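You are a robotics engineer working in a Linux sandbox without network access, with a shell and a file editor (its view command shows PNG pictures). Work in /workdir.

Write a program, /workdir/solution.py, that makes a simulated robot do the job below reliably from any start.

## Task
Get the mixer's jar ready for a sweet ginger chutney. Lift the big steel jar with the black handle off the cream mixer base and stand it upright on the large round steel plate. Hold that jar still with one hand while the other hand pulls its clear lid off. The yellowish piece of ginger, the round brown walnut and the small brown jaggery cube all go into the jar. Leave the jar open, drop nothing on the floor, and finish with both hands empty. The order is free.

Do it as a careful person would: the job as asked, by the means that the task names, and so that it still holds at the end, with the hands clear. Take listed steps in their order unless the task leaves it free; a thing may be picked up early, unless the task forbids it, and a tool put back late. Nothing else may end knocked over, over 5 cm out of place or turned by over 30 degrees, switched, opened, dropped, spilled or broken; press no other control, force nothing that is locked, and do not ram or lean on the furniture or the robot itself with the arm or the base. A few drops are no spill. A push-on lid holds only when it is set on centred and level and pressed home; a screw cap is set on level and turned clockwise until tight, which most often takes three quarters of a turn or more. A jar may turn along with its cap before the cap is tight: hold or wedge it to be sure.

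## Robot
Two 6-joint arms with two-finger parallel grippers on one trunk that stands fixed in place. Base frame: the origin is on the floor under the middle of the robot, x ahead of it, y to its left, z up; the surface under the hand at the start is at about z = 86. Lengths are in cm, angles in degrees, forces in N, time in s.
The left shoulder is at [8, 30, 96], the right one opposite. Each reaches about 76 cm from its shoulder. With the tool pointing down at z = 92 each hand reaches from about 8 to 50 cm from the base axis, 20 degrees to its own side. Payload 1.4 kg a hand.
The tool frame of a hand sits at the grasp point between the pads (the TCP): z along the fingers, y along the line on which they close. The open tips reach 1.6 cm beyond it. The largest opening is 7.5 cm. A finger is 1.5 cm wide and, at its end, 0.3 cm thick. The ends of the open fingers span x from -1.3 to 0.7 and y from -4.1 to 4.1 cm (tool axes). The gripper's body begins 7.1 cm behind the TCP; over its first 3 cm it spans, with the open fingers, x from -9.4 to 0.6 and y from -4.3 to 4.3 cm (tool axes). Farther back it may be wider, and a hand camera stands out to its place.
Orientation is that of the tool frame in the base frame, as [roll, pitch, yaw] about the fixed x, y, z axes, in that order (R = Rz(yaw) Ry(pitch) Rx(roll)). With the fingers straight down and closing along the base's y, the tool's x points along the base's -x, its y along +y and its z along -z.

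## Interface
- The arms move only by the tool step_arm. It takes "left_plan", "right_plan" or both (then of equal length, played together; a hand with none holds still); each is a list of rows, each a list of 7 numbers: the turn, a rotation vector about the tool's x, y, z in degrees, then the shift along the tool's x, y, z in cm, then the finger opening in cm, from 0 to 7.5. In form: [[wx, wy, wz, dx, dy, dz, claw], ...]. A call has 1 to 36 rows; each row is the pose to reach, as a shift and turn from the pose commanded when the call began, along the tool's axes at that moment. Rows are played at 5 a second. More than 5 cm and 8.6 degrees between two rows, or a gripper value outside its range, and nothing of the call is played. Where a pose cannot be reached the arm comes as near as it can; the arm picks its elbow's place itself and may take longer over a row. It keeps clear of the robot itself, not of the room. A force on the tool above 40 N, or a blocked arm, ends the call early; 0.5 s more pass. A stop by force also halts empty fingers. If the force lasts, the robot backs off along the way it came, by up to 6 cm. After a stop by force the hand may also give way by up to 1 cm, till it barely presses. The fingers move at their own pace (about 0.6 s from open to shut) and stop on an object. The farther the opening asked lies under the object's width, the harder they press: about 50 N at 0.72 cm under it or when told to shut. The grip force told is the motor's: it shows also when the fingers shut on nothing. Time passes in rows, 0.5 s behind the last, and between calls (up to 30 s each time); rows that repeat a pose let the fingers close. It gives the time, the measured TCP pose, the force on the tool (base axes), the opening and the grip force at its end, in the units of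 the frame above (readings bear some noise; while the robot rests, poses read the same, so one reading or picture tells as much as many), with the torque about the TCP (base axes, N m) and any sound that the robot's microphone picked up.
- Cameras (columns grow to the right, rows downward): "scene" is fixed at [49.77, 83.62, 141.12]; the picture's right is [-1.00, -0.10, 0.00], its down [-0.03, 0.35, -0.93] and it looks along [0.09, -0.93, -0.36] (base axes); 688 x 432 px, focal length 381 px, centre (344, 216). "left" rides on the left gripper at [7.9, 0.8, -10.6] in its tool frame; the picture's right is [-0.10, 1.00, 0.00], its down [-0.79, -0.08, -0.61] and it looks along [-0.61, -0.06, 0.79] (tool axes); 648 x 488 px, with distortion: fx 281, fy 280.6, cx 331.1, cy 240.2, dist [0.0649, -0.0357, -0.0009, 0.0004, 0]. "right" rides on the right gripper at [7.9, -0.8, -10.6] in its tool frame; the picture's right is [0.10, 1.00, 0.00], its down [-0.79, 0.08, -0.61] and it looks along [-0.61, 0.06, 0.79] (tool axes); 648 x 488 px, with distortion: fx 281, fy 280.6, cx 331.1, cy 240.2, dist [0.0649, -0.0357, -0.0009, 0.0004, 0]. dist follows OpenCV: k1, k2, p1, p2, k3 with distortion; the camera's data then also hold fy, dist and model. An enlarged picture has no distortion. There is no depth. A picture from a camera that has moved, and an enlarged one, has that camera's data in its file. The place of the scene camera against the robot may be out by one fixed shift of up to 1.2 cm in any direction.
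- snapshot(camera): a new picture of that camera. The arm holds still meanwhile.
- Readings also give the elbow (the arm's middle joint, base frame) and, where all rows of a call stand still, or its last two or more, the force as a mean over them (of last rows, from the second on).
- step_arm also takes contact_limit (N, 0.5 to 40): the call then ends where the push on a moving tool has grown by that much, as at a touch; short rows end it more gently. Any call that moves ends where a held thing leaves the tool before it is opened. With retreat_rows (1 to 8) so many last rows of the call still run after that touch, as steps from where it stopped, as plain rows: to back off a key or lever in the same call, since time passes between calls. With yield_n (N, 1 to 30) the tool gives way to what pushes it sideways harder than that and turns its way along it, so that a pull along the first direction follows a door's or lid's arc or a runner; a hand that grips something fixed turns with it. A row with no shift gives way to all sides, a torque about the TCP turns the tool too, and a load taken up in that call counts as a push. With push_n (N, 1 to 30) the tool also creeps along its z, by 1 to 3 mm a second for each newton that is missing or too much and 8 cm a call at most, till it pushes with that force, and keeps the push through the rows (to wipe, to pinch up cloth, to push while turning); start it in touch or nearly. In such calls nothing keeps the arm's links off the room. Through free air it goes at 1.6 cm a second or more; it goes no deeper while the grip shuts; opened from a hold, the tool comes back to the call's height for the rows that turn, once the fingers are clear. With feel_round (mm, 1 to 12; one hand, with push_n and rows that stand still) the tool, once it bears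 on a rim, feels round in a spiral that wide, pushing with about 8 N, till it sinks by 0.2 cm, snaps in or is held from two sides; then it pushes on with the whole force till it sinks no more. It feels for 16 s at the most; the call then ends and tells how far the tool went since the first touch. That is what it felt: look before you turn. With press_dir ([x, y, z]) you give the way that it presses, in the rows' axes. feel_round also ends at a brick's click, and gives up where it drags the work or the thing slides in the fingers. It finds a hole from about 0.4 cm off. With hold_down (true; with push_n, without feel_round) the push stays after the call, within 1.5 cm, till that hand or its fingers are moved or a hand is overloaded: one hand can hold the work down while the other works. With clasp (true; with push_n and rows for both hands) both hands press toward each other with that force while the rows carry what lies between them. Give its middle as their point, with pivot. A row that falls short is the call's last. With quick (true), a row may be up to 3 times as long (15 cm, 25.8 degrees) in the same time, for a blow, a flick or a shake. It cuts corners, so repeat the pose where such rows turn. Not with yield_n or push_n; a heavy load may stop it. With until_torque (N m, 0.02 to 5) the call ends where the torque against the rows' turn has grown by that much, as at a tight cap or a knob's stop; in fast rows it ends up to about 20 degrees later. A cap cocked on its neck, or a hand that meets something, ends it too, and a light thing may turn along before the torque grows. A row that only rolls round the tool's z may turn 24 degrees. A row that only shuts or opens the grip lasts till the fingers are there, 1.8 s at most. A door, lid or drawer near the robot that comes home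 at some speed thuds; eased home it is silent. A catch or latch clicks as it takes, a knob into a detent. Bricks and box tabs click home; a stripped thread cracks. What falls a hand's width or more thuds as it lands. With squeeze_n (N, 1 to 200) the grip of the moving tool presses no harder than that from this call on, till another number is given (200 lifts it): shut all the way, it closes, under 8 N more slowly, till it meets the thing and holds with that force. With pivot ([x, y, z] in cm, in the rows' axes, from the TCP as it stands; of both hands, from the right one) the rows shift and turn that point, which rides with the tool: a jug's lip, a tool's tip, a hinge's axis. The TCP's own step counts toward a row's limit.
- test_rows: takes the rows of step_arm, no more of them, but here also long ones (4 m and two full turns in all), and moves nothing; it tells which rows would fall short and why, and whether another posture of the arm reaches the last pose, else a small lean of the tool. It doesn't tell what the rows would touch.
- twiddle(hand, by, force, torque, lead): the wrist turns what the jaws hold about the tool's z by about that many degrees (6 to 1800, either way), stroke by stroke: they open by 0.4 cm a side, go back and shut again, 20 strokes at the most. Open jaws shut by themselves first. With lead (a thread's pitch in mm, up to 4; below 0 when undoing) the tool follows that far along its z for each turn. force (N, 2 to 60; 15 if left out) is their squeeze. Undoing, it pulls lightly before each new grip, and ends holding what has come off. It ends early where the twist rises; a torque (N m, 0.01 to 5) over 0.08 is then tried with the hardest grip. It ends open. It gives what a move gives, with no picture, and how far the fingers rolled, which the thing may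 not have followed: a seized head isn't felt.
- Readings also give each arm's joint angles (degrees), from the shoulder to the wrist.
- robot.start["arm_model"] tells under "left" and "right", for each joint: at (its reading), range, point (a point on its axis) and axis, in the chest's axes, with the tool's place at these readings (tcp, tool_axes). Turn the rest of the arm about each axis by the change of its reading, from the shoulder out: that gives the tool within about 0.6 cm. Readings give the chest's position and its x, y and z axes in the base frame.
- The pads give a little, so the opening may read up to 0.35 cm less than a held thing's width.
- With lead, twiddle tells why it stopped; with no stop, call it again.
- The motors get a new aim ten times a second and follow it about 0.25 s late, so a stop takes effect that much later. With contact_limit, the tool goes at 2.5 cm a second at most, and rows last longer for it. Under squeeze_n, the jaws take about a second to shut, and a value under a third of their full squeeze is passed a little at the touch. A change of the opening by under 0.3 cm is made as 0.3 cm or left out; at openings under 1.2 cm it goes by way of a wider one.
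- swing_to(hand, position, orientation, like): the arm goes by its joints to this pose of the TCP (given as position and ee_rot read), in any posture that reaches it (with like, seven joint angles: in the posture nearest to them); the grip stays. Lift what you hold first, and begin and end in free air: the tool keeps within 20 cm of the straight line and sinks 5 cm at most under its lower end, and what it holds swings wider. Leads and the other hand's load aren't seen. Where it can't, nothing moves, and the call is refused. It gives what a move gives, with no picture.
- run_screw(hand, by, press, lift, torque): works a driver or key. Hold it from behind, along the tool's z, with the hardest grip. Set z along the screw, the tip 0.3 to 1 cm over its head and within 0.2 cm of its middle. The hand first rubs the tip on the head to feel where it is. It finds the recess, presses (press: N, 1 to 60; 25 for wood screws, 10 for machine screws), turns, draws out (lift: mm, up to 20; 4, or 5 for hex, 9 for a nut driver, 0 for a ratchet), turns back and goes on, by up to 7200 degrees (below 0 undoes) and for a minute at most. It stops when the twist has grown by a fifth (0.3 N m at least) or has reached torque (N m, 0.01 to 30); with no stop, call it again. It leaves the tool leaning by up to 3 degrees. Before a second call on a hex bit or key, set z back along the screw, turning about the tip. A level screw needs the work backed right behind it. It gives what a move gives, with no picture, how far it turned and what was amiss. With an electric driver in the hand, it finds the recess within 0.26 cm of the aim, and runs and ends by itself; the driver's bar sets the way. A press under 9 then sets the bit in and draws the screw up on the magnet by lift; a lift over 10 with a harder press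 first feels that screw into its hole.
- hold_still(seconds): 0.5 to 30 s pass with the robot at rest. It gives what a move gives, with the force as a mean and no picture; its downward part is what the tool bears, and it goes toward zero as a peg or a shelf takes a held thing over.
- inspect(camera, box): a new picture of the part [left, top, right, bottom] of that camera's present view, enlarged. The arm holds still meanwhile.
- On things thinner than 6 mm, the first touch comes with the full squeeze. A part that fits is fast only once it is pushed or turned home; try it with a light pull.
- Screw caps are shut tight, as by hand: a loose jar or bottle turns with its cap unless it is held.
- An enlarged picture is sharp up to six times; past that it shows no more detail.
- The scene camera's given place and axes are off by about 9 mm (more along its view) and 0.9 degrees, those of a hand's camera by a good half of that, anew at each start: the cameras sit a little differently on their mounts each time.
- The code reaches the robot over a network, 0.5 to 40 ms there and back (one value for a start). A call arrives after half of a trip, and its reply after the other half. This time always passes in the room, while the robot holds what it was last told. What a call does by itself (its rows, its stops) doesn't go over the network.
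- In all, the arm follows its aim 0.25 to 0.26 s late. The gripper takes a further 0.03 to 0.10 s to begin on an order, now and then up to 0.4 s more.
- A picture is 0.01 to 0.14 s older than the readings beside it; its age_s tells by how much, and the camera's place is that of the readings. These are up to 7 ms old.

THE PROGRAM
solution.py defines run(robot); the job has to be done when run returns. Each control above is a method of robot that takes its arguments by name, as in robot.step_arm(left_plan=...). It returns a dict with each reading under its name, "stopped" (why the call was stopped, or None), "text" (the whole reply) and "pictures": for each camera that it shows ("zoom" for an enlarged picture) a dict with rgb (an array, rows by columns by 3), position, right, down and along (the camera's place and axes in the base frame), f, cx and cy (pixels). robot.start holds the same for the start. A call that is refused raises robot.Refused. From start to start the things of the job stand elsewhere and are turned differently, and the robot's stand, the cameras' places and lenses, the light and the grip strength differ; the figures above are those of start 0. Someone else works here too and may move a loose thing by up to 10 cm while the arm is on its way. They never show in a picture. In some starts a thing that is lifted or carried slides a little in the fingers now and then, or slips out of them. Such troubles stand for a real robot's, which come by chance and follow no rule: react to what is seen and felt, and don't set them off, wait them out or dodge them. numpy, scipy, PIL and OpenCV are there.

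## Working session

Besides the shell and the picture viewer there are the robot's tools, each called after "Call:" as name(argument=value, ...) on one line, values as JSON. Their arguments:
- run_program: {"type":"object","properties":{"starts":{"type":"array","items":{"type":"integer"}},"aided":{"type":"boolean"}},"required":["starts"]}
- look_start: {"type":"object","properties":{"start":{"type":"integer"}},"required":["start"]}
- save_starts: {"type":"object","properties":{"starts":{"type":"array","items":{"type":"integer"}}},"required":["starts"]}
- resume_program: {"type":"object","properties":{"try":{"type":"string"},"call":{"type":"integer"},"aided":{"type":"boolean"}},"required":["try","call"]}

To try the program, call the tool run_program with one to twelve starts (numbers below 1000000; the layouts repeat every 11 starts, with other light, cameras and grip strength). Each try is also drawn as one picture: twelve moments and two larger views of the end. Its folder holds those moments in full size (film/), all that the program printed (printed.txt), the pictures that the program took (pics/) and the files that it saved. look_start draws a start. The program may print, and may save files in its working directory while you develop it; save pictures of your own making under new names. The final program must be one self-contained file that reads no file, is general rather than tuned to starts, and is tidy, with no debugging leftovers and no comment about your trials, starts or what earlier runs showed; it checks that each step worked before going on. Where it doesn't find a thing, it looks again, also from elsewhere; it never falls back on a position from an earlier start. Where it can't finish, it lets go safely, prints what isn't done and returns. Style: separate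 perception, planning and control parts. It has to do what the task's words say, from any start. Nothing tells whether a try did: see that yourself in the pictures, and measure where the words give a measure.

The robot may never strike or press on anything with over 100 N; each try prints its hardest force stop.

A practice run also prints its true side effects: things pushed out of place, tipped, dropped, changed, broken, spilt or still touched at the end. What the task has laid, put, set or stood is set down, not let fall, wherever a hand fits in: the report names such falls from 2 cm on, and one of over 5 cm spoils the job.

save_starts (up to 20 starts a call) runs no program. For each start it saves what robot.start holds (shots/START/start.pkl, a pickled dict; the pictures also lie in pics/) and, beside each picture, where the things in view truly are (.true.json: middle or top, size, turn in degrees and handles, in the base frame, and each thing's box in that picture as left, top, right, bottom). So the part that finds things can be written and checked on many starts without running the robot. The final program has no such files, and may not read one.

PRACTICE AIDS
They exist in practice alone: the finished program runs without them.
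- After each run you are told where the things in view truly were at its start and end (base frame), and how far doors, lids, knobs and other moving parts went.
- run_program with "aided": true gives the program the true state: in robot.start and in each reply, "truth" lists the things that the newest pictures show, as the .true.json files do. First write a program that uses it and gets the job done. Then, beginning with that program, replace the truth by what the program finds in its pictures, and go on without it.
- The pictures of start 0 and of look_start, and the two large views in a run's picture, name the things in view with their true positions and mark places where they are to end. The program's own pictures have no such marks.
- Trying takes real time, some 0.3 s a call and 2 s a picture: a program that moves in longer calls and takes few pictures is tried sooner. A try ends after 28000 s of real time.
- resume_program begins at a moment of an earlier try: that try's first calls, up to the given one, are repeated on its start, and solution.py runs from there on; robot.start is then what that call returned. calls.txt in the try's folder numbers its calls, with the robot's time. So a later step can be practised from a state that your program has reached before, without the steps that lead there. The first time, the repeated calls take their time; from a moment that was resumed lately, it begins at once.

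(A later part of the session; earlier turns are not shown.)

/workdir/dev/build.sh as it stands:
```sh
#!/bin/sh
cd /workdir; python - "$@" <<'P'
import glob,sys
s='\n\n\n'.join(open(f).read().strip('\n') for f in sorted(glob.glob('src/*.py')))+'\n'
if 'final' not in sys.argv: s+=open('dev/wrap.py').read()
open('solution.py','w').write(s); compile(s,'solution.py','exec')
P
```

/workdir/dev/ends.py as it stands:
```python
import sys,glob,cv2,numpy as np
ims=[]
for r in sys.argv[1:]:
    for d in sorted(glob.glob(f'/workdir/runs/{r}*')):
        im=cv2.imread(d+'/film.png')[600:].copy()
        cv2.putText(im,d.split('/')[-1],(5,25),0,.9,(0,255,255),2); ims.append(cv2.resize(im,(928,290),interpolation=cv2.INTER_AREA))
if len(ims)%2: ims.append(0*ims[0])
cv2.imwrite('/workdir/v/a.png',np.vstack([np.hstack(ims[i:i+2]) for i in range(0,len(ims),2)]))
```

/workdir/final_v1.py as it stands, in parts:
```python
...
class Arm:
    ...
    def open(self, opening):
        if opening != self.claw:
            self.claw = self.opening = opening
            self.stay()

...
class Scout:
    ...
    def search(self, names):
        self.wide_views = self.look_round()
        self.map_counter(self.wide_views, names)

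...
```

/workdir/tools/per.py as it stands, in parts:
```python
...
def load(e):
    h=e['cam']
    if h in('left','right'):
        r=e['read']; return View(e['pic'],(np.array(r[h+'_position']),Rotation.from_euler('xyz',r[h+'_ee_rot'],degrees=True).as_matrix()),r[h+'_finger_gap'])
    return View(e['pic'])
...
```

Call:
resume_program(try="041_start76", call=324)

```text
start 76: the program ran to its end; ended at 732 s after 2 calls; force stops 0; side effects: none; picture: runs/051_start76/film.png
truly, at the start (base frame, cm): big mixer jar middle [75.0, -18.0, 108.5], turned -9.0 degrees; steel plate middle [62.6, 9.3, 86.8], turned -179.0 degrees; ginger middle [60.9, 30.5, 87.1], turned -8.0 degrees; walnut middle [57.7, 37.2, 87.5], turned -62.0 degrees; jaggery cube middle [68.1, 28.4, 87.1], turned -86.0 degrees; mixer grinder middle [72.4, -17.3, 94.2], turned 121.0 degrees; spice top drawer middle [68.2, -31.0, 66.4], slid to 0.0 (shut 0.0, open 40.0); plate top drawer middle [66.1, 24.9, 63.1], slid to 0.0 (shut 0.0, open 40.0); mixer grinder cord middle [81.0, -17.4, 86.9]; steel tumbler middle [81.9, 38.8, 90.3], turned -179.0 degrees; lime middle [78.1, 51.2, 87.8], turned -56.0 degrees
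truly, at the end (base frame, cm): big mixer jar middle [63.8, 6.6, 93.9], turned -72.0 degrees; steel plate middle [62.6, 9.3, 86.8], turned -179.0 degrees; ginger middle [63.6, 8.0, 90.3], turned -18.0 degrees; walnut middle [66.1, 10.6, 90.5], turned -62.0 degrees; jaggery cube middle [66.3, 6.0, 91.6], turned -146.0 degrees; mixer grinder middle [72.4, -17.3, 94.2], turned 121.0 degrees; mixer speed knob middle [82.1, -11.4, 91.9], turned to -60.0 degrees (shut -60.0, open 60.0); mixer grinder cord middle [81.0, -17.4, 86.9]; mixer grinder plug middle [97.0, -10.6, 88.1], turned -175.0 degrees; puri press middle [98.0, 15.1, 87.8], turned -89.0 degrees
truly, parts that move: spice top drawer slides from 0 (shut) to 400 (open) mm: 0 at the start, 0 to 0 on the way, 0 at the end; plate top drawer slides from 0 (shut) to 400 (open) mm: 0 at the start, 0 to 0 on the way, 0 at the end; mixer speed knob turns from -60 (shut) to 60 (open) degrees: -60 at the start, -60 to -60 on the way, -60 at the end; puri press lid turns from 0 (shut) to 105 (open) degrees: 105 at the start, 105 to 105 on the way, 105 at the end; cutlery top drawer slides from 0 (shut) to 400 (open) mm: 0 at the start, 0 to 0 on the way, 0 at the end; lime press plunger slides from 0 (shut) to 78 (open) mm: -0 at the start, -0 to -0 on the way, -0 at the end
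jar axis [63.1  8.9 91. ] camera [ 60.81   9.06 118.64]
```

Call:
resume_program(try="041_start77", call=277)

```text
start 77: the program ran to its end; ended at 659 s after 2 calls; force stops 0; side effects: none; picture: runs/052_start77/film.png
truly, at the start (base frame, cm): big mixer jar middle [63.9, -25.5, 108.5], turned 116.0 degrees; steel plate middle [57.9, -0.2, 86.8], turned 176.0 degrees; ginger middle [77.3, 14.8, 87.1], turned -114.0 degrees; walnut middle [54.1, 31.6, 87.5], turned 63.0 degrees; jaggery cube middle [67.8, 14.4, 87.1], turned -87.0 degrees; mixer grinder middle [65.2, -27.7, 94.2], turned 116.0 degrees; spice top drawer middle [59.7, -40.9, 66.4], slid to 0.0 (shut 0.0, open 40.0); mixer grinder cord middle [73.7, -28.5, 86.9]; mixer speed knob middle [75.4, -22.7, 91.9], turned to -60.0 degrees (shut -60.0, open 60.0); plate top drawer middle [62.8, 15.0, 63.1], slid to 0.0 (shut 0.0, open 40.0); big mixer jar lid middle [65.0, -27.8, 118.0], turned 116.0 degrees; steel tumbler middle [79.9, 27.3, 90.3], turned 176.0 degrees; lime middle [77.2, 45.6, 88.0], turned -49.0 degrees; spice third drawer middle [59.7, -40.9, 49.8], slid to 0.0 (shut 0.0, open 40.0)
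truly, at the end (base frame, cm): big mixer jar middle [58.6, 2.5, 93.9], turned 84.0 degrees; steel plate middle [57.9, -0.2, 86.8], turned 176.0 degrees; ginger middle [58.4, -0.4, 90.5], turned 120.0 degrees; walnut middle [61.8, -0.6, 90.5], turned -35.0 degrees; jaggery cube middle [55.8, -2.7, 90.2], turned -80.0 degrees; steel tumbler middle [79.9, 27.3, 90.3], turned 176.0 degrees; puri press lid middle [94.6, 14.8, 100.7], turned to 105.0 degrees (shut 0.0, open 105.0); mixer speed knob middle [75.4, -22.7, 91.9], turned to -60.0 degrees (shut -60.0, open 60.0); puri press middle [93.7, 2.2, 87.8], turned -94.0 degrees; mixer grinder middle [65.2, -27.7, 94.2], turned 116.0 degrees; mixer grinder cord middle [73.7, -28.5, 86.9]; lime middle [77.3, 40.1, 87.8], turned -61.0 degrees; mixer grinder plug middle [90.4, -23.3, 88.1], turned 180.0 degrees; big mixer jar lid middle [55.5, -50.4, 88.0], turned 34.0 degrees; plate top drawer middle [62.8, 15.0, 63.1], slid to 0.0 (shut 0.0, open 40.0)
truly, parts that move: spice top drawer slides from 0 (shut) to 400 (open) mm: 0 at the start, 0 to 0 on the way, 0 at the end; mixer speed knob turns from -60 (shut) to 60 (open) degrees: -60 at the start, -60 to -60 on the way, -60 at the end; plate top drawer slides from 0 (shut) to 400 (open) mm: 0 at the start, 0 to 0 on the way, 0 at the end; spice third drawer slides from 0 (shut) to 400 (open) mm: 0 at the start, 0 to 0 on the way, 0 at the end; puri press lid turns from 0 (shut) to 105 (open) degrees: 105 at the start, 105 to 105 on the way, 105 at the end; cutlery top drawer slides from 0 (shut) to 400 (open) mm: 0 at the start, 0 to 0 on the way, 0 at the end; lime press plunger slides from 0 (shut) to 78 (open) mm: -0 at the start, -0 to -0 on the way, -0 at the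 end
jar axis [58.   0.5 91. ] camera [ 56.18   1.03 118.26]
```

```bash
cd /workdir; dev/build.sh final; md5sum solution.py final_v1.py runs/041_start77/solution.py; python - <<'P'
import glob,json,cv2,numpy as np,re
ims=[]
for n in range(43,53):
    d=glob.glob(f'/workdir/runs/0{n}_*')[0]
    f=sorted(glob.glob(d+'/pics/*.png'))[-1]; c=json.load(open(f[:-4]+'.json'))
    ax=np.array(re.search(r'jar axis \[(.*?)\]',open(d+'/printed.txt').read()).group(1).split(),float)
    v=ax-c['position']; z=v@c['along']; u=c['cx']+c['f']*(v@c['right'])/z; w=c['cy']+c['f']*(v@c['down'])/z
    im=cv2.resize(cv2.getRectSubPix(cv2.imread(f),(220,220),(u,w)),(300,300)); cv2.putText(im,d[-7:],(5,22),0,.7,(0,255,255),2); ims.append(im)
cv2.imwrite('/workdir/v/a.png',np.vstack([np.hstack(ims[:5]),np.hstack(ims[5:])]))
P
```

```text
69bb84d7dfbc685379dbe34d627cf9d8  solution.py
69bb84d7dfbc685379dbe34d627cf9d8  final_v1.py
69bb84d7dfbc685379dbe34d627cf9d8  runs/041_start77/solution.py
```

View /workdir/v/a.png

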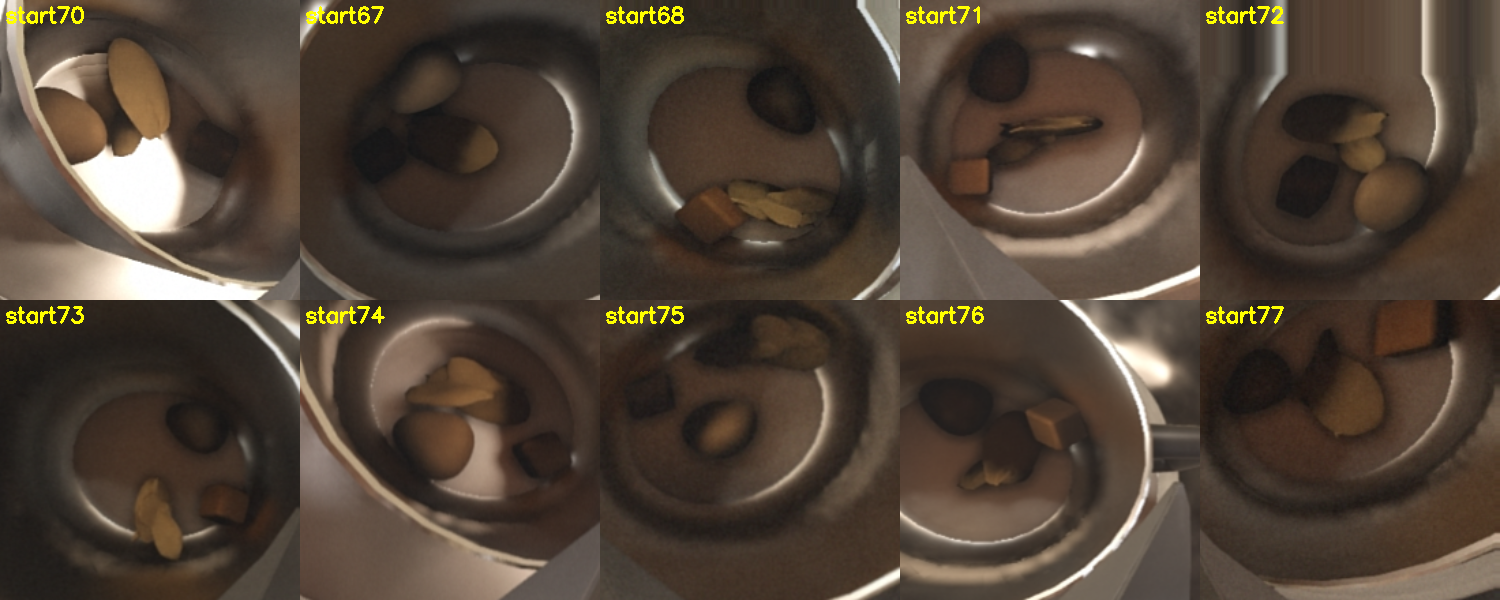

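Call:
run_program(starts=[69])

```text
start 69: the simulator could not run this start; take another
```

Call:
run_program(starts=[1104,2206,3310,4400,5505])

```text
start 1104: the program ran to its end; ended at 590 s after 260 calls; force stops 0; side effects: none; picture: runs/054_start1104/film.png
truly, at the start (base frame, cm): big mixer jar middle [67.4, -30.6, 108.5], turned 113.0 degrees; steel plate middle [75.2, -5.1, 86.8], turned 79.0 degrees; ginger middle [76.1, 17.8, 87.1], turned 85.0 degrees; walnut middle [59.0, 3.2, 87.5], turned 92.0 degrees; jaggery cube middle [66.3, 23.1, 87.1], turned -154.0 degrees; mixer grinder middle [68.6, -32.9, 94.2], turned 113.0 degrees; spice top drawer middle [62.4, -45.8, 66.4], slid to 0.0 (shut 0.0, open 40.0); mixer grinder cord middle [77.1, -34.2, 86.9]; mixer speed knob middle [79.1, -28.4, 91.9], turned to -60.0 degrees (shut -60.0, open 60.0); big mixer jar lid middle [68.4, -33.0, 118.0], turned 113.0 degrees; plate top drawer middle [68.4, 9.8, 63.1], slid to 0.0 (shut 0.0, open 40.0)
truly, at the end (base frame, cm): big mixer jar middle [70.5, -4.2, 93.9], turned 160.0 degrees; steel plate middle [75.2, -5.1, 86.8], turned 79.0 degrees; mixer grinder middle [68.6, -32.9, 94.2], turned 113.0 degrees
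truly, parts that move: spice top drawer slides from 0 (shut) to 400 (open) mm: 0 at the start, 0 to 0 on the way, 0 at the end; mixer speed knob turns from -60 (shut) to 60 (open) degrees: -60 at the start, -60 to -60 on the way, -60 at the end; plate top drawer slides from 0 (shut) to 400 (open) mm: 0 at the start, 0 to 0 on the way, 0 at the end; cutlery top drawer slides from 0 (shut) to 400 (open) mm: 0 at the start, 0 to 0 on the way, 0 at the end; puri press lid turns from 0 (shut) to 105 (open) degrees: 105 at the start, 105 to 105 on the way, 105 at the end; lime press plunger slides from 0 (shut) to 78 (open) mm: -0 at the start, -0 to -0 on the way, -0 at the end
Done: the jar stands open on the plate, with all three ingredients in it.

start 2206: the program ran to its end; ended at 768 s after 309 calls; force stops 0; side effects: none; picture: runs/054_start2206/film.png
truly, at the start (base frame, cm): big mixer jar middle [56.2, 40.5, 108.5], turned 171.0 degrees; steel plate middle [32.1, 50.3, 86.8], turned -129.0 degrees; ginger middle [9.3, 78.4, 87.1], turned 172.0 degrees; walnut middle [14.2, 53.0, 87.5], turned 172.0 degrees; jaggery cube middle [23.7, 65.2, 87.1], turned 114.0 degrees; mixer grinder middle [58.8, 40.3, 94.2], turned 171.0 degrees; mixer grinder cord middle [64.4, 46.8, 86.9]; mixer speed knob middle [60.6, 51.5, 91.9], turned to -60.0 degrees (shut -60.0, open 60.0); spice top drawer middle [66.4, 28.2, 66.4], slid to 0.0 (shut 0.0, open 40.0); big mixer jar lid middle [58.7, 40.1, 118.0], turned 171.0 degrees; mixer grinder plug middle [69.7, 63.4, 88.1], turned -126.0 degrees; plate top drawer middle [22.6, 63.0, 63.1], slid to 0.0 (shut 0.0, open 40.0)
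truly, at the end (base frame, cm): big mixer jar middle [30.8, 46.0, 93.9], turned -77.0 degrees; steel plate middle [32.1, 50.3, 86.8], turned -129.0 degrees; mixer grinder middle [58.8, 40.3, 94.2], turned 171.0 degrees; steel tumbler middle [22.4, 84.1, 90.3], turned -129.0 degrees
truly, parts that move: mixer speed knob turns from -60 (shut) to 60 (open) degrees: -60 at the start, -60 to -60 on the way, -60 at the end; spice top drawer slides from 0 (shut) to 400 (open) mm: 0 at the start, 0 to 0 on the way, 0 at the end; plate top drawer slides from 0 (shut) to 400 (open) mm: 0 at the start, 0 to 0 on the way, 0 at the end; puri press lid turns from 0 (shut) to 105 (open) degrees: 105 at the start, 105 to 105 on the way, 105 at the end; cutlery top drawer slides from 0 (shut) to 400 (open) mm: 0 at the start, 0 to 0 on the way, 0 at the end; lime press plunger slides from 0 (shut) to 78 (open) mm: -0 at the start, -0 to -0 on the way, -0 at the end; lime press lever turns from 0 (shut) to 85 (open) degrees: -0 at the start, -0 to -0 on the way, -0 at the end
Done: the jar stands open on the plate, with all three ingredients in it.

start 3310: the program ran to its end; ended at 723 s after 317 calls; force stops 0; side effects: none; picture: runs/054_start3310/film.png
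truly, at the start (base frame, cm): big mixer jar middle [75.0, -18.0, 108.5], turned -9.0 degrees; steel plate middle [62.6, 9.3, 86.8], turned -179.0 degrees; ginger middle [60.9, 30.5, 87.1], turned -8.0 degrees; walnut middle [57.7, 37.2, 87.5], turned -62.0 degrees; jaggery cube middle [68.1, 28.4, 87.1], turned -86.0 degrees; mixer grinder middle [72.4, -17.3, 94.2], turned 121.0 degrees; spice top drawer middle [68.2, -31.0, 66.4], slid to 0.0 (shut 0.0, open 40.0); plate top drawer middle [66.1, 24.9, 63.1], slid to 0.0 (shut 0.0, open 40.0); mixer grinder cord middle [81.0, -17.4, 86.9]; steel tumbler middle [81.9, 38.8, 90.3], turned -179.0 degrees; lime middle [78.1, 51.2, 87.8], turned -56.0 degrees
truly, at the end (base frame, cm): big mixer jar middle [63.4, 7.0, 93.9], turned -70.0 degrees; steel plate middle [62.6, 9.3, 86.8], turned -179.0 degrees
truly, parts that move: spice top drawer slides from 0 (shut) to 400 (open) mm: 0 at the start, 0 to 0 on the way, 0 at the end; plate top drawer slides from 0 (shut) to 400 (open) mm: 0 at the start, 0 to 0 on the way, 0 at the end; mixer speed knob turns from -60 (shut) to 60 (open) degrees: -60 at the start, -60 to -60 on the way, -60 at the end; puri press lid turns from 0 (shut) to 105 (open) degrees: 105 at the start, 105 to 105 on the way, 105 at the end; cutlery top drawer slides from 0 (shut) to 400 (open) mm: 0 at the start, 0 to 0 on the way, 0 at the end; lime press plunger slides from 0 (shut) to 78 (open) mm: -0 at the start, -0 to -0 on the way, -0 at the end
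Done: the jar stands open on the plate, with all three ingredients in it.

start 4400: the program ran to its end; ended at 653 s after 283 calls; force stops 0; side effects: none; picture: runs/054_start4400/film.png
truly, at the start (base frame, cm): big mixer jar middle [63.9, -25.5, 108.5], turned 116.0 degrees; steel plate middle [57.9, -0.2, 86.8], turned 176.0 degrees; ginger middle [77.3, 14.8, 87.1], turned -114.0 degrees; walnut middle [54.1, 31.6, 87.5], turned 63.0 degrees; jaggery cube middle [67.8, 14.4, 87.1], turned -87.0 degrees; mixer grinder middle [65.2, -27.7, 94.2], turned 116.0 degrees; spice top drawer middle [59.7, -40.9, 66.4], slid to 0.0 (shut 0.0, open 40.0); mixer grinder cord middle [73.7, -28.5, 86.9]; mixer speed knob middle [75.4, -22.7, 91.9], turned to -60.0 degrees (shut -60.0, open 60.0); plate top drawer middle [62.8, 15.0, 63.1], slid to 0.0 (shut 0.0, open 40.0); big mixer jar lid middle [65.0, -27.8, 118.0], turned 116.0 degrees; lime middle [77.3, 40.1, 87.8], turned -61.0 degrees; steel tumbler middle [79.9, 27.3, 90.3], turned 176.0 degrees; lime middle [77.2, 45.6, 88.0], turned -49.0 degrees; spice third drawer middle [59.7, -40.9, 49.8], slid to 0.0 (shut 0.0, open 40.0)
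truly, at the end (base frame, cm): big mixer jar middle [57.9, 2.8, 93.9], turned 88.0 degrees; steel plate middle [57.9, -0.2, 86.8], turned 176.0 degrees; mixer grinder middle [65.2, -27.7, 94.2], turned 116.0 degrees; big mixer jar lid middle [55.3, -50.0, 88.0], turned 36.0 degrees
truly, parts that move: spice top drawer slides from 0 (shut) to 400 (open) mm: 0 at the start, 0 to 0 on the way, 0 at the end; mixer speed knob turns from -60 (shut) to 60 (open) degrees: -60 at the start, -60 to -60 on the way, -60 at the end; plate top drawer slides from 0 (shut) to 400 (open) mm: 0 at the start, 0 to 0 on the way, 0 at the end; spice third drawer slides from 0 (shut) to 400 (open) mm: 0 at the start, 0 to 0 on the way, 0 at the end; puri press lid turns from 0 (shut) to 105 (open) degrees: 105 at the start, 105 to 105 on the way, 105 at the end; cutlery top drawer slides from 0 (shut) to 400 (open) mm: 0 at the start, 0 to 0 on the way, 0 at the end; lime press plunger slides from 0 (shut) to 78 (open) mm: -0 at the start, -0 to -0 on the way, -0 at the end
Done: the jar stands open on the plate, with all three ingredients in it.

start 5505: the program ran to its end; ended at 595 s after 266 calls; force stops 0; side effects: none; picture: runs/054_start5505/film.png
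truly, at the start (base frame, cm): big mixer jar middle [72.2, -26.9, 108.5], turned 124.0 degrees; steel plate middle [62.6, -2.7, 86.8], turned -176.0 degrees; ginger middle [72.7, 16.8, 87.1], turned -17.0 degrees; walnut middle [66.8, 26.2, 87.5], turned -106.0 degrees; jaggery cube middle [59.0, 14.8, 87.1], turned -49.0 degrees; mixer grinder middle [73.8, -28.8, 94.2], turned 124.0 degrees; spice top drawer middle [70.2, -42.7, 66.4], slid to 0.0 (shut 0.0, open 40.0); steel tumbler middle [80.4, 27.7, 90.3], turned -176.0 degrees; plate top drawer middle [65.3, 13.1, 63.1], slid to 0.0 (shut 0.0, open 40.0); mixer grinder cord middle [82.3, -28.5, 86.9]; mixer speed knob middle [83.2, -22.4, 91.9], turned to -60.0 degrees (shut -60.0, open 60.0); big mixer jar lid middle [73.6, -28.9, 118.0], turned 124.0 degrees
truly, at the end (base frame, cm): big mixer jar middle [62.9, 0.1, 93.9], turned 95.0 degrees; steel plate middle [62.6, -2.7, 86.8], turned -176.0 degrees
truly, parts that move: spice top drawer slides from 0 (shut) to 400 (open) mm: 0 at the start, 0 to 0 on the way, 0 at the end; plate top drawer slides from 0 (shut) to 400 (open) mm: 0 at the start, 0 to 0 on the way, 0 at the end; mixer speed knob turns from -60 (shut) to 60 (open) degrees: -60 at the start, -60 to -60 on the way, -60 at the end; cutlery top drawer slides from 0 (shut) to 400 (open) mm: 0 at the start, 0 to 0 on the way, 0 at the end; puri press lid turns from 0 (shut) to 105 (open) degrees: 105 at the start, 105 to 105 on the way, 105 at the end; lime press plunger slides from 0 (shut) to 78 (open) mm: -0 at the start, -0 to -0 on the way, -0 at the end
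Done: the jar stands open on the plate, with all three ingredients in it.
```

```bash
cd /workdir; grep -nE "open\(|pickle|truth|\.json|np\.save|imwrite|TODO|debug|trial|start [0-9]|sleep" solution.py; echo ---; grep -nE "#" solution.py | grep -v "====" | cut -c1-130 | head -70; echo ---; grep -n "print(" solution.py | cut -c1-140
```

```text
1770:    def open(self, opening):
1808:        self.open(self.opening)
1902:            arm.open(WIDE_OPEN)
1926:            arm.open(WIDE_OPEN)
2102:            arm.open(WIDE_OPEN)
2109:        arm.open(opening)
2135:            arm.open(KNOB_OPENING)
2290:        arm.open(0.0)
---
20:# Measures
29:SAME_PLACE = 1.8  # a thing seen this near to where it was counts as not moved
31:# The things of the job. Heights on the jar count from its foot.
41:# Kinematics
44:READING_OFFSET = 0.8 * UP  # over the counter, the arms stand this much higher than they read
48:STRAIGHT_ELBOW = 13.8  # the elbow is kept clear of this angle, as it may snap through there
51:STIFFNESS = np.radians([8000, 8000, 8000, 1000, 1000, 1000])  # N cm per degree
186:# Perception: pictures
294:# Perception: where the hands truly are
360:    sized: bool  # whether a view also tells how far away it is
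401:        self.fingertips = {}  # hand: (camera mount, rays to the tips)
525:# Perception: the jar, its lid and the plate, by their outlines
526:#
527:# An outline is a pair (points, tangents) about the thing's foot, as seen from an eye.
530:COARSE, FINE = 0.55, 0.2  # how far an edge may lie off an outline
590:    yaw: float = None  # the way its handle points
592:    seated: bool = True  # on the mixer base
753:# Perception: the counter and what lies on it
758:CUBE_SIDE = 2.0  # as its rounded edges make it look
759:# Typical value and spread of: the three tints, the area in cm2 and length over width.
766:# Ways to tell ingredients from stone, from what it mirrors and from steel: the weight of
767:# lightness, the least warmth and the least lightness.
769:# The ginger's two flat lobes: middle, half axes, and roll, pitch and yaw of those.
854:    frame: np.ndarray  # two axes across the line of sight
855:    shape: np.ndarray  # which points of SHAPE_GRID it covers in that frame
856:    trust: float  # near and steep views count most
892:        if looks[1] < 0.12 or np.median(contrast[border]) < 0.2:  # a gleam on steel or stone
1025:# Planning: free space
1026:#
1027:# Every obstacle is an upright ring: x, y, inner radius, outer radius, bottom, top.
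1031:CAMERA_TILT = 37.6  # the camera looks this much above the fingers' direction
1034:ARMS_APART = 2.5  # the robot lets its arms come no nearer to each other
1078:    pitch: float  # the tool's pitch at which the thing is level
1079:    origin: np.ndarray  # where its foot was taken up
1080:    handle: np.ndarray = None  # the way the jar's handle points
1149:    lid: np.ndarray = None  # its foot, when it lies loose
1198:        # Fingers and what they carry may come down to the counter; the rest has to stay off it.
1251:        weights = np.array([1, 1, 0.8, 0.45, 0.3, 0.2])  # cm of travel per degree, roughly
1284:# Planning: where to look, grip and let go
1289:# Angles between the fingers and the handle's plane. Held square, the jar's weight can't turn it.
1291:KNOB_ROOT = 2.3  # height on the lid at which the fingertips meet its dome
1292:FINGER_CORNER = np.array([0.6, 0.0, 1.6])  # the lowest point of a pitched finger
1293:HOVER = 4.5  # how far over its place a thing is carried
1294:JAR_LIFT = 7.5  # clears the mixer's collar even if the handle slides through the fingers
1295:OFF_CENTRE = 3.4  # about how far from the plate's middle the jar may be stood, for reach
1455:    rise: np.ndarray  # joint path straight up
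1456:    carry: np.ndarray  # joint path on to HOVER above the goal
1557:    # How far the tips go past the piece's centre, so that the pads' middle line runs through it.
1614:# Control
1617:FRICTION = np.array([0.25, 0.4, 0.3, 0.37, 0.35, 0.3])  # how far each joint trails its command
1618:ELBOW_READING = 3  # its place among the seven joint angles that the robot reports
1619:BRISK, STEADY, GENTLE = 3.5, 2.2, 1.1  # cm per row
1641:        self.readings, self.partner = readings, None  # both arms share their readings
1643:        self.lift, self.lift_point = 0.0, np.zeros(3)  # upward force, and where in the tool frame
1644:        self.way_out = None  # from a grip back into free air, in the tool frame
1732:            for arm in (self, self.partner):  # a stop ends the push of both arms
1798:        with contextlib.suppress(Setback):  # it may leave the fingers now
1819:# The job: keeping track of the scene
1822:# Joint angles of the left arm for looking round, drawn in and high up; the first is its rest.
1828:# How a thing is best looked at: from how far, from how high an angle, and with what room around it.
1847:        self.marks = {}  # a landmark for each thing that hasn't been touched since it was seen
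2072:# The job: its steps
2078:KNOB_DEPTHS = (0.0, 0.7, -0.5)  # after a pull that slid off, the knob is gripped at another depth
2080:LEAST_COUNTER_PITCH = 37  # any flatter, the camera meets the counter before the fingers do
2083:TROUBLES = (Setback, ValueError, IndexError, cv2.error)  # the last three from unusable pictures
2397:                        arm.stay()  # fingers that have lost their hold shut meanwhile
---
2346:            print(f"The {name} left the fingers early, over the jar's mouth.")
2405:                    print(f"Trouble in clearing the {arm.hand} hand: {trouble}.")
2418:                print(f"Setback in trying to {words}: {trouble}.")
2422:            print(f"Not done: {'; '.join(itertools.chain(*stages))}.")
2424:            print("Done: the jar stands open on the plate, with all three ingredients in it.")
```

Call:
run_program(starts=[6601,7702,8807,9908,11009])

```text
start 6601: the program ran to its end; ended at 570 s after 255 calls; force stops 0; side effects: none; picture: runs/055_start6601/film.png
truly, at the start (base frame, cm): big mixer jar middle [66.8, -16.5, 108.5], turned 119.0 degrees; steel plate middle [59.4, 8.4, 86.8], turned 179.0 degrees; ginger middle [56.3, 38.7, 87.1], turned 136.0 degrees; walnut middle [58.2, 30.4, 87.5], turned -26.0 degrees; jaggery cube middle [65.3, 25.1, 87.1], turned -128.0 degrees; mixer grinder middle [68.2, -18.6, 94.2], turned 119.0 degrees; spice top drawer middle [63.5, -32.2, 66.4], slid to 0.0 (shut 0.0, open 40.0); plate top drawer middle [63.4, 23.8, 63.1], slid to 0.0 (shut 0.0, open 40.0); mixer grinder cord middle [76.8, -19.0, 86.9]; steel tumbler middle [79.7, 37.1, 90.3], turned 179.0 degrees; lime middle [76.4, 49.7, 87.8], turned -58.0 degrees; big mixer jar lid middle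 [68.0, -18.7, 118.0], turned 119.0 degrees; mixer speed knob middle [78.1, -13.1, 91.9], turned to -60.0 degrees (shut -60.0, open 60.0); lime middle [76.0, 55.2, 88.0], turned -46.0 degrees
truly, at the end (base frame, cm): big mixer jar middle [58.6, 11.6, 93.9], turned 105.0 degrees; steel plate middle [59.4, 8.4, 86.8], turned 179.0 degrees; big mixer jar lid middle [59.8, -42.5, 88.0], turned 56.0 degrees
truly, parts that move: spice top drawer slides from 0 (shut) to 400 (open) mm: 0 at the start, 0 to 0 on the way, 0 at the end; plate top drawer slides from 0 (shut) to 400 (open) mm: 0 at the start, 0 to 0 on the way, 0 at the end; mixer speed knob turns from -60 (shut) to 60 (open) degrees: -60 at the start, -60 to -60 on the way, -60 at the end; puri press lid turns from 0 (shut) to 105 (open) degrees: 105 at the start, 105 to 105 on the way, 105 at the end; lime press plunger slides from 0 (shut) to 78 (open) mm: -0 at the start, -0 to -0 on the way, -0 at the end
Done: the jar stands open on the plate, with all three ingredients in it.

start 7702: the program ran to its end; ended at 571 s after 250 calls; force stops 0; side effects: none; picture: runs/055_start7702/film.png
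truly, at the start (base frame, cm): big mixer jar middle [67.2, -10.6, 108.5], turned 125.0 degrees; steel plate middle [57.4, 13.4, 86.8], turned -175.0 degrees; ginger middle [62.5, 50.3, 87.1], turned 170.0 degrees; walnut middle [48.5, 48.3, 87.5], turned -96.0 degrees; jaggery cube middle [47.9, 39.2, 87.1], turned -59.0 degrees; plate top drawer middle [59.9, 29.2, 63.1], slid to 0.0 (shut 0.0, open 40.0); spice top drawer middle [65.5, -26.5, 66.4], slid to 0.0 (shut 0.0, open 40.0); mixer grinder middle [68.8, -12.6, 94.2], turned 125.0 degrees; steel tumbler middle [74.8, 44.0, 90.3], turned -175.0 degrees; lime middle [70.3, 56.2, 87.8], turned -52.0 degrees; mixer grinder cord middle [77.4, -12.1, 86.9]; lime middle [69.3, 61.6, 88.0], turned -40.0 degrees; big mixer jar lid middle [68.7, -12.7, 118.0], turned 125.0 degrees
truly, at the end (base frame, cm): big mixer jar middle [54.7, 14.3, 93.9], turned 171.0 degrees; steel plate middle [57.4, 13.4, 86.8], turned -175.0 degrees; big mixer jar lid middle [61.4, -36.9, 88.0], turned 106.0 degrees
truly, parts that move: plate top drawer slides from 0 (shut) to 400 (open) mm: 0 at the start, 0 to 0 on the way, 0 at the end; spice top drawer slides from 0 (shut) to 400 (open) mm: 0 at the start, 0 to 0 on the way, 0 at the end; mixer speed knob turns from -60 (shut) to 60 (open) degrees: -60 at the start, -60 to -60 on the way, -60 at the end; lime press plunger slides from 0 (shut) to 78 (open) mm: -0 at the start, -0 to -0 on the way, -0 at the end; puri press lid turns from 0 (shut) to 105 (open) degrees: 105 at the start, 105 to 105 on the way, 105 at the end; cutlery top drawer slides from 0 (shut) to 400 (open) mm: 0 at the start, 0 to 0 on the way, 0 at the end
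Done: the jar stands open on the plate, with all three ingredients in it.

start 8807: the program ran to its end; ended at 565 s after 257 calls; force stops 0; side effects: none; picture: runs/055_start8807/film.png
truly, at the start (base frame, cm): big mixer jar middle [67.7, -20.9, 108.5], turned 122.0 degrees; steel plate middle [59.3, 3.6, 86.8], turned -178.0 degrees; ginger middle [62.8, 36.6, 87.1], turned 121.0 degrees; walnut middle [55.4, 25.0, 87.5], turned -11.0 degrees; jaggery cube middle [62.4, 29.6, 87.1], turned 147.0 degrees; mixer grinder middle [69.2, -23.0, 94.2], turned 122.0 degrees; spice top drawer middle [65.0, -36.7, 66.4], slid to 0.0 (shut 0.0, open 40.0); plate top drawer middle [62.7, 19.2, 63.1], slid to 0.0 (shut 0.0, open 40.0); lime middle [74.6, 45.6, 87.8], turned -55.0 degrees; mixer grinder cord middle [77.8, -23.0, 86.9]; steel tumbler middle [78.5, 33.2, 90.3], turned -178.0 degrees; lime middle [74.0, 51.1, 88.0], turned -43.0 degrees; mixer speed knob middle [78.9, -17.0, 91.9], turned to -60.0 degrees (shut -60.0, open 60.0); big mixer jar lid middle [69.0, -23.1, 118.0], turned 122.0 degrees
truly, at the end (base frame, cm): big mixer jar middle [57.8, 6.5, 93.9], turned 123.0 degrees; steel plate middle [59.3, 3.6, 86.8], turned -178.0 degrees; big mixer jar lid middle [60.6, -45.9, 88.0], turned 42.0 degrees
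truly, parts that move: spice top drawer slides from 0 (shut) to 400 (open) mm: 0 at the start, 0 to 0 on the way, 0 at the end; plate top drawer slides from 0 (shut) to 400 (open) mm: 0 at the start, 0 to 0 on the way, 0 at the end; mixer speed knob turns from -60 (shut) to 60 (open) degrees: -60 at the start, -60 to -60 on the way, -60 at the end; puri press lid turns from 0 (shut) to 105 (open) degrees: 105 at the start, 105 to 105 on the way, 105 at the end; lime press plunger slides from 0 (shut) to 78 (open) mm: -0 at the start, -0 to -0 on the way, -0 at the end; cutlery top drawer slides from 0 (shut) to 400 (open) mm: 0 at the start, 0 to 0 on the way, 0 at the end
Done: the jar stands open on the plate, with all three ingredients in it.

start 9908: the program ran to its end; ended at 578 s after 255 calls; force stops 0; side effects: none; picture: runs/055_start9908/film.png
truly, at the start (base frame, cm): big mixer jar middle [66.2, -30.1, 108.5], turned 113.0 degrees; steel plate middle [67.3, -3.5, 86.8], turned -97.0 degrees; ginger middle [64.4, 18.3, 87.1], turned -21.0 degrees; walnut middle [60.1, 28.8, 87.5], turned -75.0 degrees; jaggery cube middle [54.5, 14.7, 87.1], turned 130.0 degrees; mixer grinder middle [67.4, -32.3, 94.2], turned 113.0 degrees; spice top drawer middle [61.3, -45.3, 66.4], slid to 0.0 (shut 0.0, open 40.0); mixer grinder cord middle [75.9, -33.6, 86.9]; mixer speed knob middle [77.9, -27.8, 91.9], turned to -60.0 degrees (shut -60.0, open 60.0); big mixer jar lid middle [67.2, -32.4, 118.0], turned 113.0 degrees; plate top drawer middle [67.2, 10.4, 63.1], slid to 0.0 (shut 0.0, open 40.0); lime middle [82.8, 34.7, 87.8], turned -64.0 degrees; lime middle [83.0, 40.2, 88.0], turned -52.0 degrees
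truly, at the end (base frame, cm): big mixer jar middle [67.1, -0.2, 93.9], turned 100.0 degrees; steel plate middle [67.3, -3.5, 86.8], turned -97.0 degrees; mixer grinder middle [67.4, -32.3, 94.2], turned 113.0 degrees
truly, parts that move: spice top drawer slides from 0 (shut) to 400 (open) mm: 0 at the start, 0 to 0 on the way, 0 at the end; mixer speed knob turns from -60 (shut) to 60 (open) degrees: -60 at the start, -60 to -60 on the way, -60 at the end; plate top drawer slides from 0 (shut) to 400 (open) mm: 0 at the start, 0 to 0 on the way, 0 at the end; puri press lid turns from 0 (shut) to 105 (open) degrees: 105 at the start, 105 to 105 on the way, 105 at the end; cutlery top drawer slides from 0 (shut) to 400 (open) mm: 0 at the start, 0 to 0 on the way, 0 at the end
Done: the jar stands open on the plate, with all three ingredients in it.

start 11009: the program ran to its end; ended at 667 s after 303 calls; force stops 0; side effects: none; picture: runs/055_start11009/film.png
truly, at the start (base frame, cm): big mixer jar middle [66.6, -18.4, 108.5], turned 119.0 degrees; steel plate middle [59.5, 7.5, 86.8], turned 2.0 degrees; ginger middle [70.3, 35.3, 87.1], turned -151.0 degrees; walnut middle [56.4, 26.0, 87.5], turned -87.0 degrees; jaggery cube middle [63.2, 34.1, 87.1], turned 62.0 degrees; mixer grinder middle [68.0, -20.5, 94.2], turned 119.0 degrees; spice top drawer middle [63.1, -34.0, 66.4], slid to 0.0 (shut 0.0, open 40.0); plate top drawer middle [63.6, 22.0, 63.1], slid to 0.0 (shut 0.0, open 40.0); mixer grinder cord middle [76.5, -20.9, 86.9]; steel tumbler middle [80.0, 35.2, 90.3], turned 179.0 degrees; lime middle [76.8, 47.7, 87.8], turned -58.0 degrees; big mixer jar lid middle [67.8, -20.6, 118.0], turned 119.0 degrees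; lime middle [76.4, 53.3, 88.0], turned -46.0 degrees
truly, at the end (base frame, cm): big mixer jar middle [58.9, 10.6, 93.9], turned 107.0 degrees; steel plate middle [59.5, 7.5, 86.8], turned 2.0 degrees; big mixer jar lid middle [58.3, -43.1, 88.0], turned 57.0 degrees
truly, parts that move: spice top drawer slides from 0 (shut) to 400 (open) mm: 0 at the start, 0 to 0 on the way, 0 at the end; plate top drawer slides from 0 (shut) to 400 (open) mm: 0 at the start, 0 to 0 on the way, 0 at the end; mixer speed knob turns from -60 (shut) to 60 (open) degrees: -60 at the start, -60 to -60 on the way, -60 at the end; puri press lid turns from 0 (shut) to 105 (open) degrees: 105 at the start, 105 to 105 on the way, 105 at the end; lime press plunger slides from 0 (shut) to 78 (open) mm: -0 at the start, -0 to -0 on the way, -0 at the end
Setback in trying to pull the lid off: the left arm was stopped: stopped in row 5 (right hand): the held thing left the tool; the commanded pose is now the measured one.
Done: the jar stands open on the plate, with all three ingredients in it.
```

```bash
cd /workdir/dev; python ends.py 054 055; md5sum ../solution.py
```

```text
69bb84d7dfbc685379dbe34d627cf9d8  ../solution.py
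```

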